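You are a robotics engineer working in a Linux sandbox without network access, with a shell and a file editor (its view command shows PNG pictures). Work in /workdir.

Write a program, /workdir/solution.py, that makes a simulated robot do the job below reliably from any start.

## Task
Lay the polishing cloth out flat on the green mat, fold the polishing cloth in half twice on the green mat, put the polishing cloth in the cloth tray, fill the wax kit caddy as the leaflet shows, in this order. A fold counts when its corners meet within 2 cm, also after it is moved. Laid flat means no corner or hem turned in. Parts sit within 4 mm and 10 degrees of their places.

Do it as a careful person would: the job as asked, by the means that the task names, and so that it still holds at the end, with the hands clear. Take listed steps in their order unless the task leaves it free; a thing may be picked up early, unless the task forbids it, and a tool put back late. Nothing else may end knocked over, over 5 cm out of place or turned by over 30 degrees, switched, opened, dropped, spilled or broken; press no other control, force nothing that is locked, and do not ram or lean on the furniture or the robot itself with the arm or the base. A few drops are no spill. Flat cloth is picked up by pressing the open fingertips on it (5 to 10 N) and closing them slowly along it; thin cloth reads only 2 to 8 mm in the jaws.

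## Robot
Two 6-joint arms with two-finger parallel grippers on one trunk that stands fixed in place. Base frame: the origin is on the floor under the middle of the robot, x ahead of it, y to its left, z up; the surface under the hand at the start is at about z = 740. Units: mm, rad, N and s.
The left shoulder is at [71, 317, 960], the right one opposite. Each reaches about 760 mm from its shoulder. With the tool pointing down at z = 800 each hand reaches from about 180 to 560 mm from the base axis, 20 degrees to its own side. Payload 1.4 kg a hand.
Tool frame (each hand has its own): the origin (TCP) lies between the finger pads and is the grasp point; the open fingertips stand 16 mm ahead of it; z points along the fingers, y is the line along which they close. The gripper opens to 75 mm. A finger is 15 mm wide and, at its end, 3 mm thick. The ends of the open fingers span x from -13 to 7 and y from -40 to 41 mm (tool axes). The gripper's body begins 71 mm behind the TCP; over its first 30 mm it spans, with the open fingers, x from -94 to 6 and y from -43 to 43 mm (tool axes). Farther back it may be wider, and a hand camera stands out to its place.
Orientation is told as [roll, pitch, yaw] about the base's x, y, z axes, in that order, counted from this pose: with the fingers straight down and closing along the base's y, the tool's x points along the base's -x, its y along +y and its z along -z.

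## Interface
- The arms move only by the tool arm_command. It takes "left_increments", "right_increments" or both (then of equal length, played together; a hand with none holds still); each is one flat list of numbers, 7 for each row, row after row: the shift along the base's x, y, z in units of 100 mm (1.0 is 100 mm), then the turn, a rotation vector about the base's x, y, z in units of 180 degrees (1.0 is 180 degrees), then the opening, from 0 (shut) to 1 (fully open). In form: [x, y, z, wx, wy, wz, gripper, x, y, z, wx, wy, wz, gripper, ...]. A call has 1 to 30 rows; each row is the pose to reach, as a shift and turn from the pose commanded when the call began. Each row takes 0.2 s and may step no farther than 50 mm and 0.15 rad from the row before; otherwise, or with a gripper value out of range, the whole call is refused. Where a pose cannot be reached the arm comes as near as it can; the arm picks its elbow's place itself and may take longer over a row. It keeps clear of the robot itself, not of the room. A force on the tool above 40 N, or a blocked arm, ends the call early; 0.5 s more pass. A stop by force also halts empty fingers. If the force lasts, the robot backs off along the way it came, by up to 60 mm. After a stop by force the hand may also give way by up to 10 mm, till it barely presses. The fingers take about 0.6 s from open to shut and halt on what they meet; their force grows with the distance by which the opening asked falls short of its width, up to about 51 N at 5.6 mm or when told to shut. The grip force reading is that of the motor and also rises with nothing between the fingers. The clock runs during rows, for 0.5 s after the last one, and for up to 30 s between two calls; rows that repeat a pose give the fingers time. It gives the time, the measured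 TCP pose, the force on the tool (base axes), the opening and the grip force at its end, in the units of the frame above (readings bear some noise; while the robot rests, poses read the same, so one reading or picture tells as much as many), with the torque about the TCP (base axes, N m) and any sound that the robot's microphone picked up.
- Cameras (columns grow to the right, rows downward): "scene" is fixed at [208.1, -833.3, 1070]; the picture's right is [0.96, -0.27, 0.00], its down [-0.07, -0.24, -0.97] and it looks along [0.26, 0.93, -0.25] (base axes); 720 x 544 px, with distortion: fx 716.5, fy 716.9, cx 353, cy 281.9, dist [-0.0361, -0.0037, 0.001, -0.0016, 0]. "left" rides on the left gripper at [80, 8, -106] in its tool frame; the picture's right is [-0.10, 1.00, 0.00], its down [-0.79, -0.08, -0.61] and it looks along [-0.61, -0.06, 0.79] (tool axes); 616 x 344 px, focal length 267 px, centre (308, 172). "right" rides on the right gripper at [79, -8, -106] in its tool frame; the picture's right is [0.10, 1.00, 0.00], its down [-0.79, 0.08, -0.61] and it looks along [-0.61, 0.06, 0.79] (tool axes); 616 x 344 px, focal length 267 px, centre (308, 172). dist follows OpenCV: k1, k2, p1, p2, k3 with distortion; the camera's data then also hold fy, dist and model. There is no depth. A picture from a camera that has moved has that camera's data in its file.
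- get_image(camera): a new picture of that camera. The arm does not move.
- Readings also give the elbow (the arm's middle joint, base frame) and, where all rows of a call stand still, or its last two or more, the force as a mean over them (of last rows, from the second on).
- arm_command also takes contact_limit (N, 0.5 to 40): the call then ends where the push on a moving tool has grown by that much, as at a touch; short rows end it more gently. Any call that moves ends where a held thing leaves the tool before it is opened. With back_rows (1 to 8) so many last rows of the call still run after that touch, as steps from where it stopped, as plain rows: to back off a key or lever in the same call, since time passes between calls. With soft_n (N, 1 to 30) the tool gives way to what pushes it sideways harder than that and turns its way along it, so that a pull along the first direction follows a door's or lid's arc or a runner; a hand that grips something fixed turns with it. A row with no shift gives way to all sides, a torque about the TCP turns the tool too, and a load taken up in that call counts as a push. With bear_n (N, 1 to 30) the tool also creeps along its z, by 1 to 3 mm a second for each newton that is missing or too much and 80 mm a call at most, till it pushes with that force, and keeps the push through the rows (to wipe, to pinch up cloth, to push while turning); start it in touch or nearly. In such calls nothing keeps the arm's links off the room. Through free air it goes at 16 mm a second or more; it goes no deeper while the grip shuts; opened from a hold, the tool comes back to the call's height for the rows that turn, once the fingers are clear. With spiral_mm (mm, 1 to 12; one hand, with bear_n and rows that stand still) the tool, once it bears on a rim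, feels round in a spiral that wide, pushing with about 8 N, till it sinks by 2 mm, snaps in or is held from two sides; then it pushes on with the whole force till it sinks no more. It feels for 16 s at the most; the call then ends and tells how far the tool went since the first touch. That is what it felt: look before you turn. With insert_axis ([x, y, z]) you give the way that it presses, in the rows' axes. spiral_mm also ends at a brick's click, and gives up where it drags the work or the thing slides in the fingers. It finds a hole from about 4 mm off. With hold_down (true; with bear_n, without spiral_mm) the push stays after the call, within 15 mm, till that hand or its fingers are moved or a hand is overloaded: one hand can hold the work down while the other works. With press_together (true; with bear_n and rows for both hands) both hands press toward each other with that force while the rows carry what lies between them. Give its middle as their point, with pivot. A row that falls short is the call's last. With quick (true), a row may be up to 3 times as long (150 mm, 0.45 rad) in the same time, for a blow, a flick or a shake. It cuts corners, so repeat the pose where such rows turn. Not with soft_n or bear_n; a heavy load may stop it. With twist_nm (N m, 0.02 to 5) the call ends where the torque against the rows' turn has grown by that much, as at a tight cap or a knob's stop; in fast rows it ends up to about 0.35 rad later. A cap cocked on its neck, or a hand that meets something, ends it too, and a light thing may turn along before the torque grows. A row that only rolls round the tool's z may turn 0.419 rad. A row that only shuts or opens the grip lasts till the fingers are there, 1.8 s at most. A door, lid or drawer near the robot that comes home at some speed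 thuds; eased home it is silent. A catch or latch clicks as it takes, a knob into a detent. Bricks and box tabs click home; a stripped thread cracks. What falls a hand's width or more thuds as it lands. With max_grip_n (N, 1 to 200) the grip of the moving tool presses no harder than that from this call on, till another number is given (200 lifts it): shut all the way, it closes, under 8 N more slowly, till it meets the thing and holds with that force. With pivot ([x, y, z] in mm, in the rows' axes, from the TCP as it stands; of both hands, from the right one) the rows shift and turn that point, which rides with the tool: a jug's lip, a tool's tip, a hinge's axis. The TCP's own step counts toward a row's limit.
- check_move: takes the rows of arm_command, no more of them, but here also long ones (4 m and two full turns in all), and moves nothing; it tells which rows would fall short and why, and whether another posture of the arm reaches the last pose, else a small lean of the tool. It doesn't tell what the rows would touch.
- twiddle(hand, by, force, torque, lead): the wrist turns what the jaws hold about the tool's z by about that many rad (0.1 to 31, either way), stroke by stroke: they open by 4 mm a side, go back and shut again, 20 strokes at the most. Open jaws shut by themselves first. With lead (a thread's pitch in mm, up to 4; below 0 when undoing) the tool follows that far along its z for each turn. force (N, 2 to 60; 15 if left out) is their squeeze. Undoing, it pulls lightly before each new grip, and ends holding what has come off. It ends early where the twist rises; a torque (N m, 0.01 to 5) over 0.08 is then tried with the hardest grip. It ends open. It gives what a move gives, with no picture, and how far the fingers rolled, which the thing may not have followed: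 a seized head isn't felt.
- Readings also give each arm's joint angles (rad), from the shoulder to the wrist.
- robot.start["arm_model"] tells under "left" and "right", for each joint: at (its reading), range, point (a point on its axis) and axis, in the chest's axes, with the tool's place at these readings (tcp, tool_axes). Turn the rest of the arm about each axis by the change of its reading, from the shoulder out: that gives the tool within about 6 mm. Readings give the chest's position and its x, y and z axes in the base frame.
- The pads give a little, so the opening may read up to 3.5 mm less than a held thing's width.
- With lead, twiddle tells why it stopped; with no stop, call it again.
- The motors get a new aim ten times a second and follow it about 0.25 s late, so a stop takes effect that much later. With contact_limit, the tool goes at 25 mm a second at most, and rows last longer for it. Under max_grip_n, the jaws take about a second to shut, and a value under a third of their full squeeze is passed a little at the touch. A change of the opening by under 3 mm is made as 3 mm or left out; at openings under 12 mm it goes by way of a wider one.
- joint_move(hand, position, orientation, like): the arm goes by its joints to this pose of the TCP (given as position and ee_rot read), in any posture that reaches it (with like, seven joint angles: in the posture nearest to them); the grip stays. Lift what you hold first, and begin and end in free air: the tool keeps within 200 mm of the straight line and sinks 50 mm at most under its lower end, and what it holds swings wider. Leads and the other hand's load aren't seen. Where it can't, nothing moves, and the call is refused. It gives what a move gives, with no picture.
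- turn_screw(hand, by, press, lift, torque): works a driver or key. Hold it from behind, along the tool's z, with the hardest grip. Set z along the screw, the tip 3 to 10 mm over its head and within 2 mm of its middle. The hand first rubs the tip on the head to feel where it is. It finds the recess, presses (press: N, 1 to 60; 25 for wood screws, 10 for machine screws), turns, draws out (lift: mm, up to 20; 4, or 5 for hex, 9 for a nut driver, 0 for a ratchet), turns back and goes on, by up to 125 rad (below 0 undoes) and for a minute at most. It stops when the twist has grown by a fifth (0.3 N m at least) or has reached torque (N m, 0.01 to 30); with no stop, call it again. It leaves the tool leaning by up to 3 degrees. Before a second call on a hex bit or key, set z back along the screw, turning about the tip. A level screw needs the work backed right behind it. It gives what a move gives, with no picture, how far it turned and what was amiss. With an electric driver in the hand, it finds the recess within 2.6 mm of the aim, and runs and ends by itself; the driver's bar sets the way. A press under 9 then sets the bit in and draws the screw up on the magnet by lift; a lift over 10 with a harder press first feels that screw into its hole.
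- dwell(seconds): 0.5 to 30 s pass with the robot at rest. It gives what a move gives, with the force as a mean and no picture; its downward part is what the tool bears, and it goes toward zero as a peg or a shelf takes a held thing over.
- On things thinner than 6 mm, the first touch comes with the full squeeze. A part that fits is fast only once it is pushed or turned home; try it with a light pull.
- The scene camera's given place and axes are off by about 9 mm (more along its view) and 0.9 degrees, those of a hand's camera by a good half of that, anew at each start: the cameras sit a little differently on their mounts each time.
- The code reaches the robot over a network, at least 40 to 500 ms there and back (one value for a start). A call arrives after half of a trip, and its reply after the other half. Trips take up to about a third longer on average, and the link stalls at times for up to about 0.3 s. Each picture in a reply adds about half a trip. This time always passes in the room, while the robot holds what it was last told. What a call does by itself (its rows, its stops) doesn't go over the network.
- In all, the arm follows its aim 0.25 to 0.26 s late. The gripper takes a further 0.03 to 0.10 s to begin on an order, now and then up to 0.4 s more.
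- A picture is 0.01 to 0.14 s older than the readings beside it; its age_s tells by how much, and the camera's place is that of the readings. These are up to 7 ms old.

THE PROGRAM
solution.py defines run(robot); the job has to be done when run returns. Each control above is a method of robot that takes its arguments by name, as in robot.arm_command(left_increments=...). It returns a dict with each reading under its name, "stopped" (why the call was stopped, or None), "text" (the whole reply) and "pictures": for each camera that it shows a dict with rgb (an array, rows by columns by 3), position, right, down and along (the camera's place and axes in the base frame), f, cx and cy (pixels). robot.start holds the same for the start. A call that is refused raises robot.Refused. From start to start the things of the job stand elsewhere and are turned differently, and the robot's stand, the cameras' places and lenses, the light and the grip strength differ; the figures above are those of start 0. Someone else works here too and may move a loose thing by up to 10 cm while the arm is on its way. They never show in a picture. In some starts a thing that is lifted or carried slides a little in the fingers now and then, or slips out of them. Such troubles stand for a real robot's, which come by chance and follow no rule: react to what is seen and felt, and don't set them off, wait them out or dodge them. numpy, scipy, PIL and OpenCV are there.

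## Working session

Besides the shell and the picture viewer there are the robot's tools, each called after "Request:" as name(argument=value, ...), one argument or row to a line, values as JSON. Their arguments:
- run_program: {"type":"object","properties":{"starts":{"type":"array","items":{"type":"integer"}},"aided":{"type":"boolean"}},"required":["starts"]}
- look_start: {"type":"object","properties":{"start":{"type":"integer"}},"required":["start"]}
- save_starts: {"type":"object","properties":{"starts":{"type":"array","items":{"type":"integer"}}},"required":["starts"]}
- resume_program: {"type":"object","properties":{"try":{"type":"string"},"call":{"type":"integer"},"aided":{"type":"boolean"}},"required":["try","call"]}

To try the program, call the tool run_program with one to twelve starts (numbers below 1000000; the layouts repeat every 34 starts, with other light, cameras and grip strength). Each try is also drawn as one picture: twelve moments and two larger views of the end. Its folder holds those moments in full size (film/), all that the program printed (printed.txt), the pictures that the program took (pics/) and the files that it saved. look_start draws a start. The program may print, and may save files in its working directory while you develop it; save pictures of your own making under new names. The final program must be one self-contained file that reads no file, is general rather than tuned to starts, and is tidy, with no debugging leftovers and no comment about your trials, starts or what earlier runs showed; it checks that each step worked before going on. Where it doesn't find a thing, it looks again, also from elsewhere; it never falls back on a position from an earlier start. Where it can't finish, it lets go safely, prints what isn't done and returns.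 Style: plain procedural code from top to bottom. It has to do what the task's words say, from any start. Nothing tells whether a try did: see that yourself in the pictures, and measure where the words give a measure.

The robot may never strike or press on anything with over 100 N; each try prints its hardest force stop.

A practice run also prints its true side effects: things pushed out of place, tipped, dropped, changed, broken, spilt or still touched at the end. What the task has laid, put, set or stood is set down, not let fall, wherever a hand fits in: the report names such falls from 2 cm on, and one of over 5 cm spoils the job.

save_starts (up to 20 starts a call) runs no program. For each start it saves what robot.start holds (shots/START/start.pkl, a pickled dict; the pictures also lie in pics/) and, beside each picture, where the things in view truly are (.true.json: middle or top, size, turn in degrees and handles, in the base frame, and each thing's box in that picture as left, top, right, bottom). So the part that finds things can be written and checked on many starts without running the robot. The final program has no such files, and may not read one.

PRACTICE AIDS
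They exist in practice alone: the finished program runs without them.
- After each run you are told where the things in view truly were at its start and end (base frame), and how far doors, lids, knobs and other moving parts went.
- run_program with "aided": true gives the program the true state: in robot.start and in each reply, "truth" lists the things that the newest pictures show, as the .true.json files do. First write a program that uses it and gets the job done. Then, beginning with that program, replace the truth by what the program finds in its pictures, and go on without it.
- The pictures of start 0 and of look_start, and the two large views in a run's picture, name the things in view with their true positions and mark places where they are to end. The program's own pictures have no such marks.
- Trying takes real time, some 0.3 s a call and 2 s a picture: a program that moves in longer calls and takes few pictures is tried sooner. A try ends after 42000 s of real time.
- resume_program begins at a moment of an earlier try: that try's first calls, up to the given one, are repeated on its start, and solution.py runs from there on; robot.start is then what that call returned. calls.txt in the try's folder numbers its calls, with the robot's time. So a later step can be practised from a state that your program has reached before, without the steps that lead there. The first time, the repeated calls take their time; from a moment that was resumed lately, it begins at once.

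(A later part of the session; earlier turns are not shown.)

```bash
cd /workdir; cat src/p3_sight.py
```

```text
# ---------------------------------------------------------------- cameras and calibration

def project(view, points):
    local = (points - view["place"]) @ view["axes"]
    return local[..., :2] / np.maximum(local[..., 2:], 1e-3) * view["f"] + view["centre"]


def rays(view, pixels):
    flat = (np.asarray(pixels, float) - view["centre"]) / view["f"]
    return at_height(flat, 1.0) @ view["axes"].T


def on_plane(view, pixels, z):
    ray = rays(view, pixels)
    return view["place"] + ray * ((z - view["place"][2]) / np.minimum(ray[..., 2], -1e-3))[..., None]


def sample(image, pixels):
    """Colours or values of a picture at any array of pixels."""
    flat = np.asarray(pixels, np.float32).reshape(-1, 2)
    padded = np.resize(flat, (-(-len(flat) // 1000), 1000, 2))
    values = cv2.remap(image, padded, None, cv2.INTER_LINEAR, borderMode=cv2.BORDER_REPLICATE)
    return values.reshape((-1,) + image.shape[2:])[:len(flat)].reshape(pixels.shape[:-1] + image.shape[2:])


def free_pixels(hand, opening):
    """The part of a hand's picture that its own gripper does not hide."""
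    f, centre, size = state["lens"][hand]
    place, axes = camera_pose(hand, np.zeros(3), np.eye(3))
    view = {"place": place, "axes": axes, "f": f, "centre": centre}
    points = hand_points(opening)
    points = points[points[:, 0] < 10]
    mask = np.ones(size[::-1], np.uint8)
    finger = points[:, 2] > -70
    for part in (finger & (np.arange(len(points)) // 2 % 2 == 0), finger & (np.arange(len(points)) // 2 % 2 == 1), ~finger):
        cv2.fillConvexPoly(mask, cv2.convexHull(project(view, points[part]).round().astype(np.int32)), 0)
    rail = project(view, np.array([[8, -60, -62], [8, 60, -62], [8, 60, -100], [8, -60, -100.0]]))
    cv2.fillConvexPoly(mask, rail.round().astype(np.int32), 0)
    return cv2.erode(mask, np.ones((7, 7), np.uint8))


def sees(view, points):
    """Whether points fall on the free part of a picture."""
    pixels = project(view, points)
    inside = np.all((pixels > 2) & (pixels < np.array(view["free"].shape[::-1]) - 3), -1)
    return inside & (sample(view["free"], np.clip(pixels, -9, 9999)) > 0)


def look(hand):
    """A new picture with the best known pose of its camera."""
    picture = state["robot"].get_image(camera=hand)["pictures"][hand]
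    place, turned = state["mount"][hand]
    axes = given_axes(picture) @ turned.T
    q = solve_chain(hand, picture["position"] - axes @ place, axes)
    view = {"hand": hand, "rgb": picture["rgb"], "q": read_angles(hand) if np.isnan(q).any() else q,
            "sense": read_sense(hand), "opening": jaw_width(hand), "f": picture["f"],
            "centre": np.array([picture["cx"], picture["cy"]])}
    place_view(view)
    state["pictures"].append(view)
    view["number"] = len(state["pictures"])  #DEV
    log("  picture", view["number"], hand)  #DEV
    return view


def place_view(view):
    view["place"], view["axes"] = camera_pose(view["hand"], *true_pose(view["hand"], view["q"], view["sense"]))
    view["free"] = free_pixels(view["hand"], view["opening"])
    view["soft"] = cv2.GaussianBlur(view["rgb"].astype(np.float32), (0, 0), 0.8) + 4


def camera_slopes(view, target):
    """How the camera shifts and turns, relative to the target, with each number of the estimate."""
    hand = view["hand"]
    places, axes, _, tool = chain(hand, view["q"] + joint_error(hand, view["q"]))
    torque = gravity_torque(hand, view["q"])
    joints = np.vstack([np.cross(axes, view["place"] - places).T, axes.T])
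    own = np.zeros((6, 30))
    own[:, OFFSET], own[:, SAG], own[:, PLAY] = joints, joints * torque, joints * np.tanh(torque / 0.05)
    own[:3, SHIFT], own[:3, CAMERA_SHIFT], own[3:, CAMERA_TURN] = np.eye(3), tool, tool
    own[:, LEAN] = np.vstack([np.cross(np.eye(3), view["place"] - SHOULDER[hand]).T, np.eye(3)])
    slopes = np.zeros((6, len(state["estimate"])))
    slopes[:, SLOTS[hand]] = own
    swing = np.cross(UP, view["place"] - at_height(errors_of(target), 0))
    slopes[:, SLOTS[target]] = -np.array([[1, 0, 0, 0, 0, 0], [0, 1, 0, 0, 0, 0], [*swing, *UP]]).T
    return slopes


def learn(slopes, miss, noise):
    """Kalman update of the estimate."""
    gain = state["doubt"] @ slopes.T @ np.linalg.inv(slopes @ state["doubt"] @ slopes.T + noise)
    state["estimate"] = state["estimate"] + gain @ miss
    state["doubt"] = state["doubt"] - gain @ slopes @ state["doubt"]


def register(view, target, misfit, gates):
    """Fit a picture's camera to the edges of the mat or the caddy, and learn from the correction.

    misfit(view) gives each edge point's distance, in pixels, from the target's nearest edge.
    """
    slopes = camera_slopes(view, target)
    jitter = np.diag(np.r_[np.full(3, 0.7), np.full(3, 0.15 * DEG)] ** 2)
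    root = np.linalg.cholesky(slopes @ state["doubt"] @ slopes.T + jitter)

    def moved(numbers):
        change = root @ numbers
        return dict(view, place=view["place"] + change[:3], axes=spun(change[3:]) @ view["axes"])

    numbers = np.zeros(6)
    for gate in gates:
        near = np.abs(misfit(moved(numbers))) < gate
        if near.sum() < 40:
            return False
        weight = min(1.0, np.sqrt(60 / near.sum())) / max(0.4, gate / 8)

        def residuals(numbers):
            miss = np.clip(misfit(moved(numbers))[near], -2 * gate, 2 * gate)
            return np.r_[weight * miss / np.sqrt(1 + (3 * miss / gate) ** 2) ** 0.5, numbers]

        fit = least_squares(residuals, numbers, method="lm", max_nfev=80)
        numbers = fit.x
    log("   ", target, "points", near.sum(), "of", len(near), "rms %.2f" % np.std(misfit(moved(numbers))[near]), "surprise %.1f" % length(numbers), "shift", (root @ numbers)[:3], "turn", (root @ numbers)[3:] / DEG)  #DEV
    if length(numbers) > 9:
        return False
    seen = fit.jac[:-6] @ np.linalg.inv(root)
    basis, triangle = np.linalg.qr(seen)
    before = errors_of(target).copy()
    learn(triangle @ slopes, triangle @ root @ numbers - basis.T @ fit.fun[:-6], triangle @ jitter @ triangle.T + np.eye(6))
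    fitted, after = moved(numbers), errors_of(target)
    swing = turn(2, after[2] - before[2])
    view["place"] = at_height(after, 0) + swing @ (fitted["place"] - at_height(before, 0))
    view["axes"] = swing @ fitted["axes"]
    return True


def place_target(target, pose, spread):
    """Start the estimate of the mat's or the caddy's place and turn afresh."""
    slot = SLOTS[target]
    state["estimate"][slot] = pose
    state["doubt"][slot, :] = state["doubt"][:, slot] = 0
    state["doubt"][slot, slot] = np.diag(np.square(spread))


def to_local(target, points):
    x, y, yaw = errors_of(target)
    return (points[..., :2] - (x, y)) @ turn(2, yaw)[:2, :2]


def from_local(target, points):
    x, y, yaw = errors_of(target)
    return np.asarray(points, float) @ turn(2, yaw)[:2, :2].T + (x, y)


def learn_fingertips(hand):
    """Tie the camera to the fingers, whose outline is the same in all pictures of the open hand."""
    f, centre, _ = state["lens"][hand]
    images = [view["soft"] for view in state["pictures"] if view["hand"] == hand and view["opening"] > FULL_OPENING - 1]
    profile = FINGER_PROFILE[:4]
    outline = np.vstack([np.c_[np.full(4, 5.5), profile[:, 2], profile[:, 0]][::-1], [5.5, 0, TIP_AHEAD],
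                         np.c_[profile[:, 1], np.zeros(4), profile[:, 0]]]) + (0, FULL_OPENING / 2, 0)
    outline = np.vstack([np.linspace(a, b, 5, endpoint=False) for a, b in zip(outline, outline[1:])])

    def expected(points, change=np.zeros(6)):
        kept = state["estimate"].copy()
        errors_of(hand)[CAMERA_SHIFT.start:] += change
        place, axes = camera_pose(hand, np.zeros(3), np.eye(3))
        state["estimate"] = kept
        return project({"place": place, "axes": axes, "f": f, "centre": centre}, points)

    miss = []
    for side in (-1, 1):
        pixels = expected(outline * (1, side, 1))
        normals = unit(across(np.gradient(pixels, axis=0)))
        shift = np.zeros(2)
        for span, step in ((22, 1.0), (1.5, 0.25)):
            shifts = shift + table_grid((-span, -span), (span + step, span + step), step).reshape(-1, 2)
            spots = pixels + shifts[:, None]
            contrast = sum(np.sqrt(length(sample(image, spots + normals) - sample(image, spots - normals))) for image in images)
            shift = shifts[np.argmax(contrast.mean(1))]
        miss += list(shift)
    tips = np.array([[0, side * (FULL_OPENING / 2 + 2), 5.0] for side in (-1, 1)])
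    slopes = np.zeros((4, len(state["estimate"])))
    slopes[:, SLOTS[hand]][:, CAMERA_SHIFT.start:] = np.array([(expected(tips, change) - expected(tips)).ravel() * 1e3 for change in np.eye(6) * 1e-3]).T
    log("  fingertips", hand, "miss", np.array(miss))  #DEV
    if abs(miss[0] - miss[2]) > 20 or abs(miss[1] - miss[3]) > 6:
        return False
    learn(slopes, np.array(miss), np.eye(4) * 0.7 ** 2)
    return True


def viewpoint(hand, points, wish, opening=0.0, ignore=(), steady=25.0):
    """A posture whose camera is near the wished place and shows the points."""
    tilt, side, spin, dx, dy, dz = combinations(np.array([-20, -8, 4, 16, 30, 45]) * DEG, np.arange(-30, 31, 15) * DEG,
                                                np.arange(-100, 101, 25) * DEG, [0, -45, -100, -170], [0, -50, 50], [0, -45, 45])
    outward = unit(at_height(wish - SHOULDER[hand], 0))
    places = wish + dx[:, None] * outward + dy[:, None] * np.cross(UP, outward) + dz[:, None] * UP
    axes = tool_turn(bearing(places - SHOULDER[hand]), tilt, side, spin)
    offset, camera_axes = camera_pose(hand, np.zeros(3), axes)
    f, centre, size = state["lens"][hand]
    local = (points - places[:, None]) @ camera_axes
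    pixels = np.clip(local[..., :2] / np.maximum(local[..., 2:], 1e-3) * f + centre, -1, size) + 1
    room = cv2.distanceTransform(np.pad(free_pixels(hand, opening), 1), cv2.DIST_L2, 3)
    shown = np.minimum(room[pixels[..., 1].astype(int), pixels[..., 0].astype(int)], 12).mean(1) / 12
    cost = 900 * (1 - shown) + length(places - wish)
    order = np.argsort(cost)[:3000]
    q = motor_angles(hand, (places - offset)[order], axes[order])
    cost = cost[order] + steady * np.abs(q - state["goal"][hand]).max(1)
    usable = np.nonzero(slack(q) > 0.01)[0]
    usable = usable[np.argsort(cost[usable])]
    for begin in range(0, len(usable), 60):
        batch = usable[begin:begin + 60]
        clear = (clearance(hand, q[batch], opening, tuple(ignore) + (() if OTHER[hand] in state["holding"] else ("arm",))) > 25) & (true_pose(hand, q[batch])[0][:, 2] > state.get("floor", 800))
        if clear.any():
            return q[batch[np.argmax(clear)]]
    return None


def look_from(hand, points, wish, opening=0.0):
    q = viewpoint(hand, points, np.asarray(wish, float), opening)
    if q is not None:
        travel(hand, q, opening)
    return look(hand)


# ---------------------------------------------------------------- the mat

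def mat_mask(soft):
    red, green, blue = np.moveaxis(soft, -1, 0)
    return (green > red * 1.04) & (green > blue * 0.98) & (green > 35) & (green < 180) & (green < red * 1.7)


def mat_points():
    corners = np.array([[1, 1], [0, 1], [-1, 1], [-1, 0], [-1, -1], [0, -1], [1, -1], [1, 0], [0, 0]])
    return at_height(from_local("mat", corners * MAT_HALF), MAT_Z)


def mat_edge_pixels(view):
    """Pixels where the mat borders on the wood, with the direction toward the wood."""
    mask = cv2.morphologyEx(mat_mask(view["soft"]).astype(np.uint8), cv2.MORPH_OPEN, np.ones((3, 3)))
    outlines = [c[:, 0] for c in cv2.findContours(mask, cv2.RETR_EXTERNAL, cv2.CHAIN_APPROX_NONE)[0] if cv2.contourArea(c) > 400]
    pixels = np.vstack(outlines + [np.zeros((1, 2), int)])[::2].astype(float)
    blurred = cv2.GaussianBlur(mask.astype(np.float32), (0, 0), 2.5)
    outward = -unit(sample(np.dstack([cv2.Sobel(blurred, cv2.CV_32F, 1, 0), cv2.Sobel(blurred, cv2.CV_32F, 0, 1)]), pixels))
    steps = np.arange(-3, 6.01, 0.25)
    profile = sample(view["soft"], pixels[:, None] + steps[:, None] * outward[:, None])
    red, green, blue = profile[:, -3:].mean(1).T
    wood = (red > green * 1.03) & (red < green * 1.42) & (green > blue * 1.15) & (red > profile[:, 0, 0] * 1.4)
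    wood &= np.all((pixels > 6) & (pixels < np.array(mask.shape[::-1]) - 7), 1)
    rise = np.diff(profile[..., 0] + profile[..., 1], axis=1)
    weight = np.maximum(rise - 0.5 * rise.max(1, keepdims=True), 0)
    return (pixels + (weight @ (steps[1:] - 0.125) / (weight.sum(1) + 1e-9))[:, None] * outward)[wood], outward[wood]


def register_on_mat(view, gates=(8, 3, 1.5)):
    pixels, outward = mat_edge_pixels(view)
    flat = at_height((pixels - view["centre"]) / view["f"], 1.0)
    corners = mat_points()[[0, 2, 4, 6, 0]]
    middle = mat_points()[8]

    def misfit(view):
        starts, ends = corners[:-1].copy(), corners[1:].copy()
        facing = np.sum((view["place"] - starts) * ((starts + ends) / 2 - middle), 1) > 0
        starts[facing, 2] = ends[facing, 2] = TABLE_Z
        lines = np.cross(starts - view["place"], ends - view["place"]) @ view["axes"]
        lines /= length(lines[:, :2])[:, None]
        distance = flat @ lines.T * view["f"] + 1000 * (outward @ lines[:, :2].T < 0.9)
        return distance[np.arange(len(flat)), np.argmin(np.abs(distance), 1)]

    return register(view, "mat", misfit, gates)


def table_grid(low, high, cell):
    x, y = np.meshgrid(np.arange(low[0], high[0], cell), np.arange(low[1], high[1], cell))
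    return np.stack([x, y], -1)


def locate_mat(views):
    """Best place and turn of the mat's rectangle over the green that the pictures show, and its share seen."""
    cell = 8.0
    grid = table_grid((-100, -1000), (1100, 1000), cell)
    votes = np.zeros(grid.shape[:2], np.float32)
    for view in views:
        points = at_height(grid, MAT_Z)
        colours = sample(view["soft"], np.clip(project(view, points), -9, 9999))
        wood = (colours[..., 0] > colours[..., 1] * 1.03) & (colours[..., 0] < colours[..., 1] * 1.42) & (colours[..., 1] > colours[..., 2] * 1.15)
        votes += sees(view, points) * (mat_mask(colours) * 1.0 - wood + 0.7 * cloth_mask(colours))
    votes = np.clip(votes, -1, 1)
    best = (-np.inf, None)
    for yaw in np.arange(-45, 45, 3) * DEG:
        local = table_grid((-280, -280), (281, 281), cell) @ turn(2, yaw)[:2, :2]
        kernel = np.all(np.abs(local) < MAT_HALF, -1).astype(np.float32)
        score = cv2.filter2D(votes, -1, kernel / kernel.sum(), borderType=cv2.BORDER_CONSTANT)
        best = max(best, (float(score.max()), (*grid.reshape(-1, 2)[score.argmax()], yaw)))
    return np.array(best[1]), best[0]


def cloth_mask(soft):
    red, green, blue = np.moveaxis(soft, -1, 0)
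    return (red > green * 1.42) & (green > blue * 0.95) & (red > 60) & (red < green * 3.2)


def calibrate():
    """Find the mat and learn the errors of both arms from pictures of it."""
    state["floor"] = 930.0
    views = [look(hand) for hand in HANDS]
    for hand, x, y in (("right", 420, -150), ("left", 420, 150), ("right", 420, -500), ("left", 420, 500)):
        pose, share = locate_mat(views)
        log("mat", pose[:2], pose[2] / DEG, "share %.2f" % share)  #DEV
        if share > 0.6:
            break
        spot = np.array([x, y, MAT_Z])
        views.append(look_from(hand, spot + 150 * np.array([[1, 1, 0], [1, -1, 0], [-1, 1, 0], [-1, -1, 0]]), spot + (-170, 0, 420), FULL_OPENING))
    else:
        pose, share = locate_mat(views)
        if share < 0.4:
            raise GiveUp("the green mat was not found")
    place_target("mat", pose, (25, 25, 4 * DEG))
    for hand in sorted(HANDS, key=lambda name: length(SHOULDER[name][:2] - pose[:2])):
        sign = 1 if hand == "left" else -1
        if arms_gap(hand, state["goal"][hand], state["goal"][OTHER[hand]]) < 400:
            park(OTHER[hand])
        fitted, tips = 0, False
        for number, offset in enumerate(((-230, 60, 400), (-60, 200, 360), (-120, -120, 330), (-200, 160, 300), (-40, 40, 420),
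                                         (-150, 250, 420), (-250, -60, 330), (-100, 100, 300))):
            view = look_from(hand, mat_points(), mat_points()[8] + np.array(offset) * (1, sign, 1), FULL_OPENING)
            fitted += register_on_mat(view, (8, 3, 1.5) if fitted > 1 else (50, 25, 10, 4, 1.5))
            tips = tips or (number >= 3 and learn_fingertips(hand))
            if fitted >= 4 and tips:
                break
        else:
            raise GiveUp("the %s camera could not be calibrated on the mat" % hand)
    log("mat", errors_of("mat")[:2], errors_of("mat")[2] / DEG)  #DEV
```

```bash
cd /workdir; cat src/p4_cloth_sight.py src/p5_cloth.py
```

```text
# ---------------------------------------------------------------- seeing the cloth

def cloth_outline(views):
    """The outline of the cloth on the mat's plane, at steps of 2 mm, anticlockwise; or None."""
    cell, middle = 1.5, errors_of("mat")[:2]
    grid = table_grid(middle - (300, 480), middle + (300, 380), cell)
    points = at_height(grid, MAT_Z + 2)
    on_mat = np.all(np.abs(to_local("mat", grid)) < MAT_HALF - 4, -1)
    cloth, bare = np.zeros(on_mat.shape, bool), np.zeros(on_mat.shape, bool)
    for view in views:
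        colours = sample(view["soft"], np.clip(project(view, points), -9, 9999))
        red, green, blue = np.moveaxis(colours, -1, 0)
        orange = cloth_mask(colours) | (on_mat & (red > green * 1.27) & (red > 70))
        seen = sees(view, points)
        cloth |= seen & orange
        bare |= seen & ~orange & np.where(on_mat, mat_mask(colours), (green > blue * 1.15) | (blue > red * 1.3))
    mask = cv2.morphologyEx((cloth & ~bare).astype(np.uint8), cv2.MORPH_CLOSE, np.ones((3, 3)))
    mask = cv2.morphologyEx(mask, cv2.MORPH_OPEN, np.ones((3, 3)))
    outlines = [c for c in cv2.findContours(mask, cv2.RETR_EXTERNAL, cv2.CHAIN_APPROX_NONE)[0] if cv2.contourArea(c) * cell ** 2 > 2500]
    if not outlines:
        return None
    outline = grid[0, 0] + cell * max(outlines, key=cv2.contourArea)[::-1, 0]
    outline = gaussian_filter1d(outline, 1.0, axis=0, mode="wrap")
    closed = np.vstack([outline, outline[:1]])
    along = np.r_[0, np.cumsum(length(np.diff(closed, axis=0)))]
    return np.stack([np.interp(np.arange(0, along[-1], 2.0), along, column) for column in closed.T], -1)


def area_of(outline):
    return cv2.contourArea(outline.astype(np.float32))


def tips_of(outline):
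    """The outline's peaks: place, outward direction, angle, and how far the sides are from straight."""
    reach = 16
    before, after = np.roll(outline, reach, 0) - outline, np.roll(outline, -reach, 0) - outline
    angle = (bearing(before) - bearing(after)) % (2 * np.pi)
    tips = []
    for index in np.nonzero((angle < 140 * DEG) & (angle == minimum_filter1d(angle, 21, mode="wrap")))[0]:
        crooked = max(np.abs((outline[(index + way * np.arange(2, reach)) % len(outline)] - outline[index]) @ across(unit(side))).max()
                      for way, side in ((-1, before[index]), (1, after[index])))
        tips.append({"xy": outline[index], "out": -unit(unit(before[index]) + unit(after[index])), "angle": angle[index], "crooked": crooked})
    return tips


def near_hand():
    return "left" if errors_of("mat")[1] > 20 else "right"


def survey_cloth():
    """Look at the whole mat from above and give the cloth's outline."""
    middle = mat_points()[8]
    hand = near_hand()
    park(OTHER[hand])
    points = at_height(from_local("mat", table_grid((-180, -240), (181, 241), 30).reshape(-1, 2)), MAT_Z)
    views, unseen = [], points
    while len(unseen) and len(views) < 3:
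        views.append(look_from(hand, unseen, middle + (-30, 0, 390), FULL_OPENING))
        register_on_mat(views[-1])
        unseen = unseen[~np.all([sees(views[-1], unseen + shift) for shift in ((9, 9, 0), (9, -9, 0), (-9, 9, 0), (-9, -9, 0))], 0)]
    state.setdefault("surveys", []).append([view["number"] for view in views])  #DEV
    return cloth_outline(views)


def fit_rectangle(outline):
    """Corners of the least rectangle round the outline, anticlockwise and beginning with a long side."""
    corners = cv2.boxPoints(cv2.minAreaRect(outline.astype(np.float32))).astype(float)
    if (corners[2] - corners[1]) @ across(corners[1] - corners[0]) < 0:
        corners = corners[::-1]
    return np.roll(corners, int(length(corners[1] - corners[0]) < length(corners[2] - corners[1])), 0)


# ---------------------------------------------------------------- pinching and laying the cloth

def pinch_options(hand, point, closing, leeway, bite=0.0, later=None):
    """Ways to pinch the cloth at a point, the jaws closing about along a bearing; the best first.

    With no bite both fingers gather a ridge. With a bite the point is on a hem and the bearing leads off the
    cloth: one finger pins the cloth that far inside, and the other sweeps the hem up against it.
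    later tells where the hand is to go with the cloth and by how much it is to turn it.
    """
    change, flip, tilt = combinations(np.arange(-leeway, leeway + 1, 7.5) * DEG, [0, np.pi], np.arange(-40, 43, 4) * DEG)
    way, yaw = heading(closing + change), closing + change + flip - np.pi / 2
    opening = bite + 14 if bite else RIDGE_OPENING
    axes = tool_turn(yaw, tilt, -1.5 * DEG * np.cos(flip) * bool(bite))
    touch = apply(axes, np.c_[5.5 * np.clip(tilt * 20, -1, 1), 0 * tilt, 0 * tilt + TIP_AHEAD])
    ends = at_height(point - bite * way, MAT_Z + 2.5) - touch
    starts = ends + at_height(way, 0) * opening / 2 * bool(bite)
    q = np.array([motor_angles(hand, place + rise * UP, axes) for place, rise in ((starts, 0), (ends, 0), (starts, 45), (ends, 30))])
    q = np.concatenate([q, q[:2] + PINCH_PUSH * yielding(hand, q[:2])])
    cost = 0.7 * np.abs(tilt) + np.abs(change) + 0.15 * np.abs(q[0, :, 5])
    if later is not None:
        cost += 1.5 * np.maximum(np.abs(wrapped(yaw + later[1] - bearing(later[0] - SHOULDER[hand][:2]))) - 1.75, 0)
    usable = np.nonzero((slack(q[:4]).min(0) > 0.01) & (slack(q[4:]).min(0) > -0.02))[0]
    gap = clearance(hand, q[:3, usable], opening + 8, ("arm",)).min(0) if len(usable) else np.zeros(0)
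    cost[usable] += np.maximum(25 - gap, 0) / 25
    return [{"cost": cost[k], "start": starts[k], "end": ends[k], "axes": axes[k], "opening": opening, "yaw": yaw[k], "q": q[:2, k],
             "gathered": point + np.outer([0, 0] if bite else [-opening / 2, opening / 2], way[k]), "swept": bool(bite)}
            for k in sorted(usable[gap > 8], key=lambda k: cost[k])]


def best_pair(options, count=40):
    """The best pinches for both hands that leave a gap between the arms, and their cost; or None."""
    left, right = (sorted(options[hand], key=lambda plan: plan["cost"])[:count] for hand in HANDS)
    if not left or not right:
        return None
    gap = arms_gap("left", np.array([plan["q"] for plan in left])[:, None], np.array([plan["q"] for plan in right])).min(-1)
    cost = np.add.outer([plan["cost"] for plan in left], [plan["cost"] for plan in right]) + np.maximum(35 - gap, 0) / 25
    i, j = np.unravel_index(np.argmin(np.where(gap > 10, cost, np.inf)), cost.shape)
    return {"cost": cost[i, j], "plans": {"left": left[i], "right": right[j]}} if gap[i, j] > 10 else None


def pinch(plans, lift=25.0):
    """Press the open fingertips down and close them along the cloth. Tells whether every hand holds cloth."""
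    for hand in sorted(plans, key=lambda name: name != near_hand()):
        plan = state["holding"][hand] = plans[hand]
        travel(hand, motor_angles(hand, plan["start"] + 45 * UP, plan["axes"]), plan["opening"])
    play({hand: line_rows(hand, state["goal"][hand], plan["start"] + 14 * UP, plan["axes"], 16) for hand, plan in plans.items()})
    settle(plans, 2.0, 2)
    play({hand: motor_angles(hand, *straight(goal_pose(hand), (plan["start"], plan["axes"]), 2)) for hand, plan in plans.items()},
         rest=2, push=PINCH_PUSH * np.array([0, 0.2, 0.6, 1]))
    for hand in plans:  #DEV
        look(hand)["tag"] = "pinch"  #DEV
    for _ in range(3):
        count = int(max(jaw_width(hand) for hand in plans) / 4.2) + 1
        if play({hand: motor_angles(hand, *straight(goal_pose(hand), (plan["end"], plan["axes"]), count)) for hand, plan in plans.items()},
                {hand: np.linspace(jaw_width(hand), 0, count + 1)[1:] for hand in plans}, rest=2, push=PINCH_PUSH):
            break
    play({hand: motor_angles(hand, plan["end"] + np.outer([0, 0.4, 1], lift * UP), plan["axes"]) for hand, plan in plans.items()})
    for hand in plans:  #DEV
        look(hand)["tag"] = "lifted"  #DEV
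    log("PINCHED", [(hand, jaw_width(hand), "hem" if plan["swept"] else "ridge", int(plan["yaw"] / DEG), int(leaning(hand, plan["end"], plan["axes"])[0] / DEG)) for hand, plan in plans.items()])  #DEV
    return holds()


def holds():
    return all(jaw_width(hand) > 0.6 for hand in state["holding"])


def let_go(opening=40.0, ignore=()):
    """Open the hands that hold the cloth and draw them up."""
    hands = list(state["holding"])
    play({}, {hand: opening * np.array([0.3, 0.6, 1]) for hand in hands})
    for hand in hands:  #DEV
        look(hand)["tag"] = "opened"  #DEV
    carry({hand: [goal_pose(hand)[0] + 75 * UP] for hand in hands}, 20, ignore=ignore)
    state["holding"].clear()


def on_mat(x, y, height):
    """The place of a TCP whose fingertips are at this height over the mat."""
    return at_height(from_local("mat", (x, y)), MAT_Z + TIP_AHEAD + height)


def mat_way(angle):
    return heading(errors_of("mat")[2] + angle)


def laying_stops(ends, axes, way, hang, drag):
    """The hands' points for laying a hanging cloth down along a way, and how far reach has shifted each.

    The lower hem touches down while gliding, so that it trails and does not roll under.
    """
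    stops, shifts = [], []
    for back, height in ((hang + drag, hang + 35), (hang + drag, hang + 10), (hang + drag / 2, hang - 13),
                         (hang / 2 + drag / 2, hang / 2 + 10), (drag / 2 + 10, 30), (9, 26), (0, 5)):
        points = {hand: at_height(end - back * way, MAT_Z + TIP_AHEAD + height) for hand, end in ends.items()}
        shifts.append(within_reach(points, axes, way))
        stops.append({hand: point + shifts[-1] * at_height(way, 0) for hand, point in points.items()})
    return stops, np.abs(shifts)


def lift_and_lay(stops, axes, opening=40.0):
    """Lift the pinched cloth till it hangs free, lay it down through the stops and let go."""
    held = holds()
    if held:
        top = stops[0]
        rise = {hand: at_height(0.7 * goal_pose(hand)[0] + 0.3 * top[hand], 0.3 * goal_pose(hand)[0][2] + 0.7 * top[hand][2]) for hand in top}
        carry({hand: [rise[hand], top[hand]] for hand in top}, 30, axes)
        cloth_truth("hanging")  #DEV
        held = carry({hand: [stop[hand] for stop in stops[1:]] for hand in top}, 22, axes) and holds()
        cloth_truth("held")  #DEV
        for hand in top:  #DEV
            look(hand)["tag"] = "held"  #DEV
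    let_go(opening)
    return held


# ---------------------------------------------------------------- spreading the cloth

def tip_options(hand, tip, later):
    """Ridges that lead into a tip of the cloth and spare the corner itself, which would stay creased."""
    point = tip["xy"] - (state["inset"] + 6 * state["misses"]) * tip["out"]
    return pinch_options(hand, point, bearing(tip["out"]) + np.pi / 2, 90, later=later)


def draw_out(tip):
    """Lift the cloth by one tip and drag it across the mat, so that a true corner trails behind."""
    middle = errors_of("mat")[:2]
    way = mat_way(np.pi / 2 + 14 * DEG)
    end = from_local("mat", (np.clip(340 - middle[0], -90, -30), 172))
    turning = bearing(way) - bearing(tip["out"])
    for hand in sorted(HANDS, key=lambda name: (name == "left") == (middle[1] < 25)):
        plans = tip_options(hand, tip, (end, turning))
        if plans:
            axes = {hand: tool_turn(plans[0]["yaw"] + turning)}
            stops, shifts = laying_stops({hand: end}, axes, way, 420, 70)
            log("draw out", hand, shifts)  #DEV
            park(OTHER[hand])
            pinch({hand: plans[0]})
            return lift_and_lay(stops, axes)
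    return False


def plan_pair(outline, first, second, width, diagonal=False):
    """Pinches for both hands near two corners that are width apart when the cloth is taut; or None."""
    pairs = []
    for tips in (dict(zip(HANDS, (first, second))), dict(zip(HANDS, (second, first)))):
        line = unit(tips["left"]["xy"] - tips["right"]["xy"])
        if line[1] < -0.5:
            continue
        turning = wrapped(bearing(mat_way(np.pi / 2)) - bearing(line))
        side = np.sign((first["xy"] - outline.mean(0)) @ across(line))
        options = {}
        for hand, sign in zip(HANDS, (1, -1)):
            tip, later = tips[hand], (from_local("mat", (0, sign * 140)), turning)
            options[hand] = [dict(plan, cost=plan["cost"] + (0 if diagonal else 1.5)) for plan in tip_options(hand, tip, later)]
            if not diagonal and flaw(tip) < 1.5:
                hem = outline[np.argmin(length(outline - (tip["xy"] - sign * state["hem inset"] * line)))]
                options[hand] += pinch_options(hand, hem, bearing(side * across(line)), 30, state["bite"] + 3 * state["misses"], later)
        pair = best_pair(options)
        if pair:
            lost = {hand: ((tips[hand]["xy"] - pair["plans"][hand]["gathered"]) @ line * sign).max() for hand, sign in zip(HANDS, (1, -1))}
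            pair.update(width=width, side=-side, cost=pair["cost"] + 0.4 * abs(turning),
                        y={"left": width / 2 + 2 - lost["left"], "right": lost["right"] - width / 2 - 2},
                        axes={hand: tool_turn(plan["yaw"] + turning) for hand, plan in pair["plans"].items()})
            pairs.append(pair)
    return min(pairs, key=lambda pair: pair["cost"], default=None)


def lay_by_pair(pair, depth, last):
    """Hang the cloth between both hands and lay it down along the mat's x; depth is how far it hangs down.

    Unless this may be the last pass, the trailing side is put where both hands reach it best.
    """
    middle, choices = errors_of("mat")[:2], []
    for sign in (1, -1):
        trailing = -sign * depth / 2 if last else np.clip(335 - middle[0], -165, -100) if sign > 0 else 140
        ends = {hand: from_local("mat", (trailing + sign * (depth - 22), y - np.clip(middle[1] / 10, -12, 12) * last - 6 * (not last))) for hand, y in pair["y"].items()}
        stops, shifts = laying_stops(ends, pair["axes"], sign * mat_way(0), depth - 22, 85)
        cost = max(shifts[1] - 30, 0) + 3 * max(shifts[-1] - 10, 0) + 15 * (sign != pair["side"]) if last else (sign > 0) != (middle[0] > 365)
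        choices.append((cost, sign, stops, shifts))
    _, state["laid toward"], stops, shifts = min(choices, key=lambda choice: choice[0])
    log("lay", "last" if last else "", "sign", state["laid toward"], "side", pair["side"], shifts, [choice[0] for choice in choices])  #DEV
    pinch(pair["plans"])
    return lift_and_lay(stops, pair["axes"])


def lies_flat(outline):
    corners = fit_rectangle(outline)
    sides = length(corners[1:3] - corners[:2])
    missing = length(outline - corners[:, None]).min(1)
    log("rectangle", to_local("mat", corners).round().tolist(), "sides", sides, "missing", missing, "area %.3f" % (area_of(outline) / (4 * CLOTH_HALF.prod())))  #DEV
    return (np.all(np.abs(sides - 2 * CLOTH_HALF[::-1]) < 11) and missing.max() < 13 and area_of(outline) > 0.95 * 4 * CLOTH_HALF.prod()
            and np.all(np.abs(to_local("mat", corners)) < MAT_HALF + 5) and abs((corners[1] - corners[0]) @ mat_way(0)) < 90)


def flaw(tip):
    """How unlike a true corner of the cloth a tip looks."""
    return max(0, tip["angle"] - 95 * DEG) / (12 * DEG) + max(0, 85 * DEG - tip["angle"]) / (30 * DEG) + min(tip["crooked"], 5) / 4


def hem_doubt(outline, first, second, width, strict):
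    """How unlike an uncovered hem of this length the outline between two tips looks."""
    line = second["xy"] - first["xy"]
    outward = across(unit(line)) * np.sign((first["xy"] - outline.mean(0)) @ across(line))
    along = (outline - first["xy"]) @ unit(line)
    bulge = ((outline - first["xy"]) @ outward)[(along > 50) & (along < length(line) - 50)].max(initial=0)
    return (flaw(first) + flaw(second) + max(0, bulge - 10) / 5 + max(0, length(line) - width - 8) / 6
            + max(0, width - length(line) - 6) / (9 if strict else 25))


def spread_cloth():
    """Work the cloth open until it lies flat on the mat. Gives its outline.

    Dragged by any point, the cloth trails a corner; dragged by that, the opposite one. Laid by these two it
    shows the other corners, so that it can be taken by the ends of one hem.
    """
    last, state["misses"] = None, 0
    for _ in range(state["rounds"]):
        outline = survey_cloth()
        cloth_truth("survey", ("left", "right", "scene"))  #DEV
        if lies_flat(outline):
            return outline
        tips = tips_of(outline)
        share = area_of(outline) / (4 * CLOTH_HALF.prod())
        log("tips", [(*to_local("mat", tip["xy"]).round().astype(int).tolist(), int(tip["angle"] / DEG), round(float(tip["crooked"]), 1)) for tip in tips])  #DEV
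        limit = 7.0 if share > 0.62 else 5.0 if last in ("diagonal", "hem") else 2.5
        hems = [(hem_doubt(outline, a, b, width, share > 0.8), a, b, width) for a, b in itertools.combinations(tips, 2) for width in 2 * CLOTH_HALF]
        options = []
        for doubt, a, b, width in sorted([hem for hem in hems if hem[0] < limit], key=lambda hem: hem[0])[:5]:
            pair = plan_pair(outline, a, b, width)
            if pair:
                just_held = last == "hem" and state["laid toward"] * to_local("mat", (a["xy"] + b["xy"]) / 2)[0] > 80
                options.append((doubt + 0.7 * pair["cost"] + 2.5 * (width < 2 * CLOTH_HALF[1]) + 0.7 * just_held, doubt, pair))
        ends = max(itertools.combinations(tips, 2), key=lambda ends: length(ends[0]["xy"] - ends[1]["xy"]), default=None)
        span = length(ends[0]["xy"] - ends[1]["xy"]) if ends else 0
        diagonal = not options and last in ("corner", "diagonal", "hem") and span > 410 and plan_pair(outline, *ends, min(span + 30, 2 * length(CLOTH_HALF)), True)
        if options:
            _, doubt, pair = min(options, key=lambda option: option[0])
            clean = pair["width"] == 2 * CLOTH_HALF[1] and doubt < 2.5 and all(plan["swept"] for plan in pair["plans"].values())
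            log("ACT hem", pair["width"], [to_local("mat", plan["gathered"].mean(0)) for plan in pair["plans"].values()], pair["y"], [(round(float(option[0]), 1), round(float(option[1]), 1)) for option in options])  #DEV
            step, done = "hem", lay_by_pair(pair, 2 * CLOTH_HALF.sum() - pair["width"], clean)
        elif diagonal:
            log("ACT diagonal", span, diagonal["y"])  #DEV
            step, done = "diagonal", lay_by_pair(diagonal, 232, False)
        else:
            if last in ("any", "corner"):
                held = max(tips, key=lambda tip: to_local("mat", tip["xy"])[1])
                tip = max(tips, key=lambda tip: length(tip["xy"] - held["xy"]) - 10 * flaw(tip))
            else:
                tip = max(tips, key=lambda tip: length(tip["xy"] - outline.mean(0)) - 40 * flaw(tip))
            step = "corner" if last in ("any", "corner") or (last and flaw(tip) < 0.5) else "any"
            log("ACT", step, to_local("mat", tip["xy"]))  #DEV
            done = draw_out(tip)
        last, state["misses"] = (step, 0) if done else (last, (state["misses"] + 1) % 3)
    raise GiveUp("the cloth would not lie flat")
```

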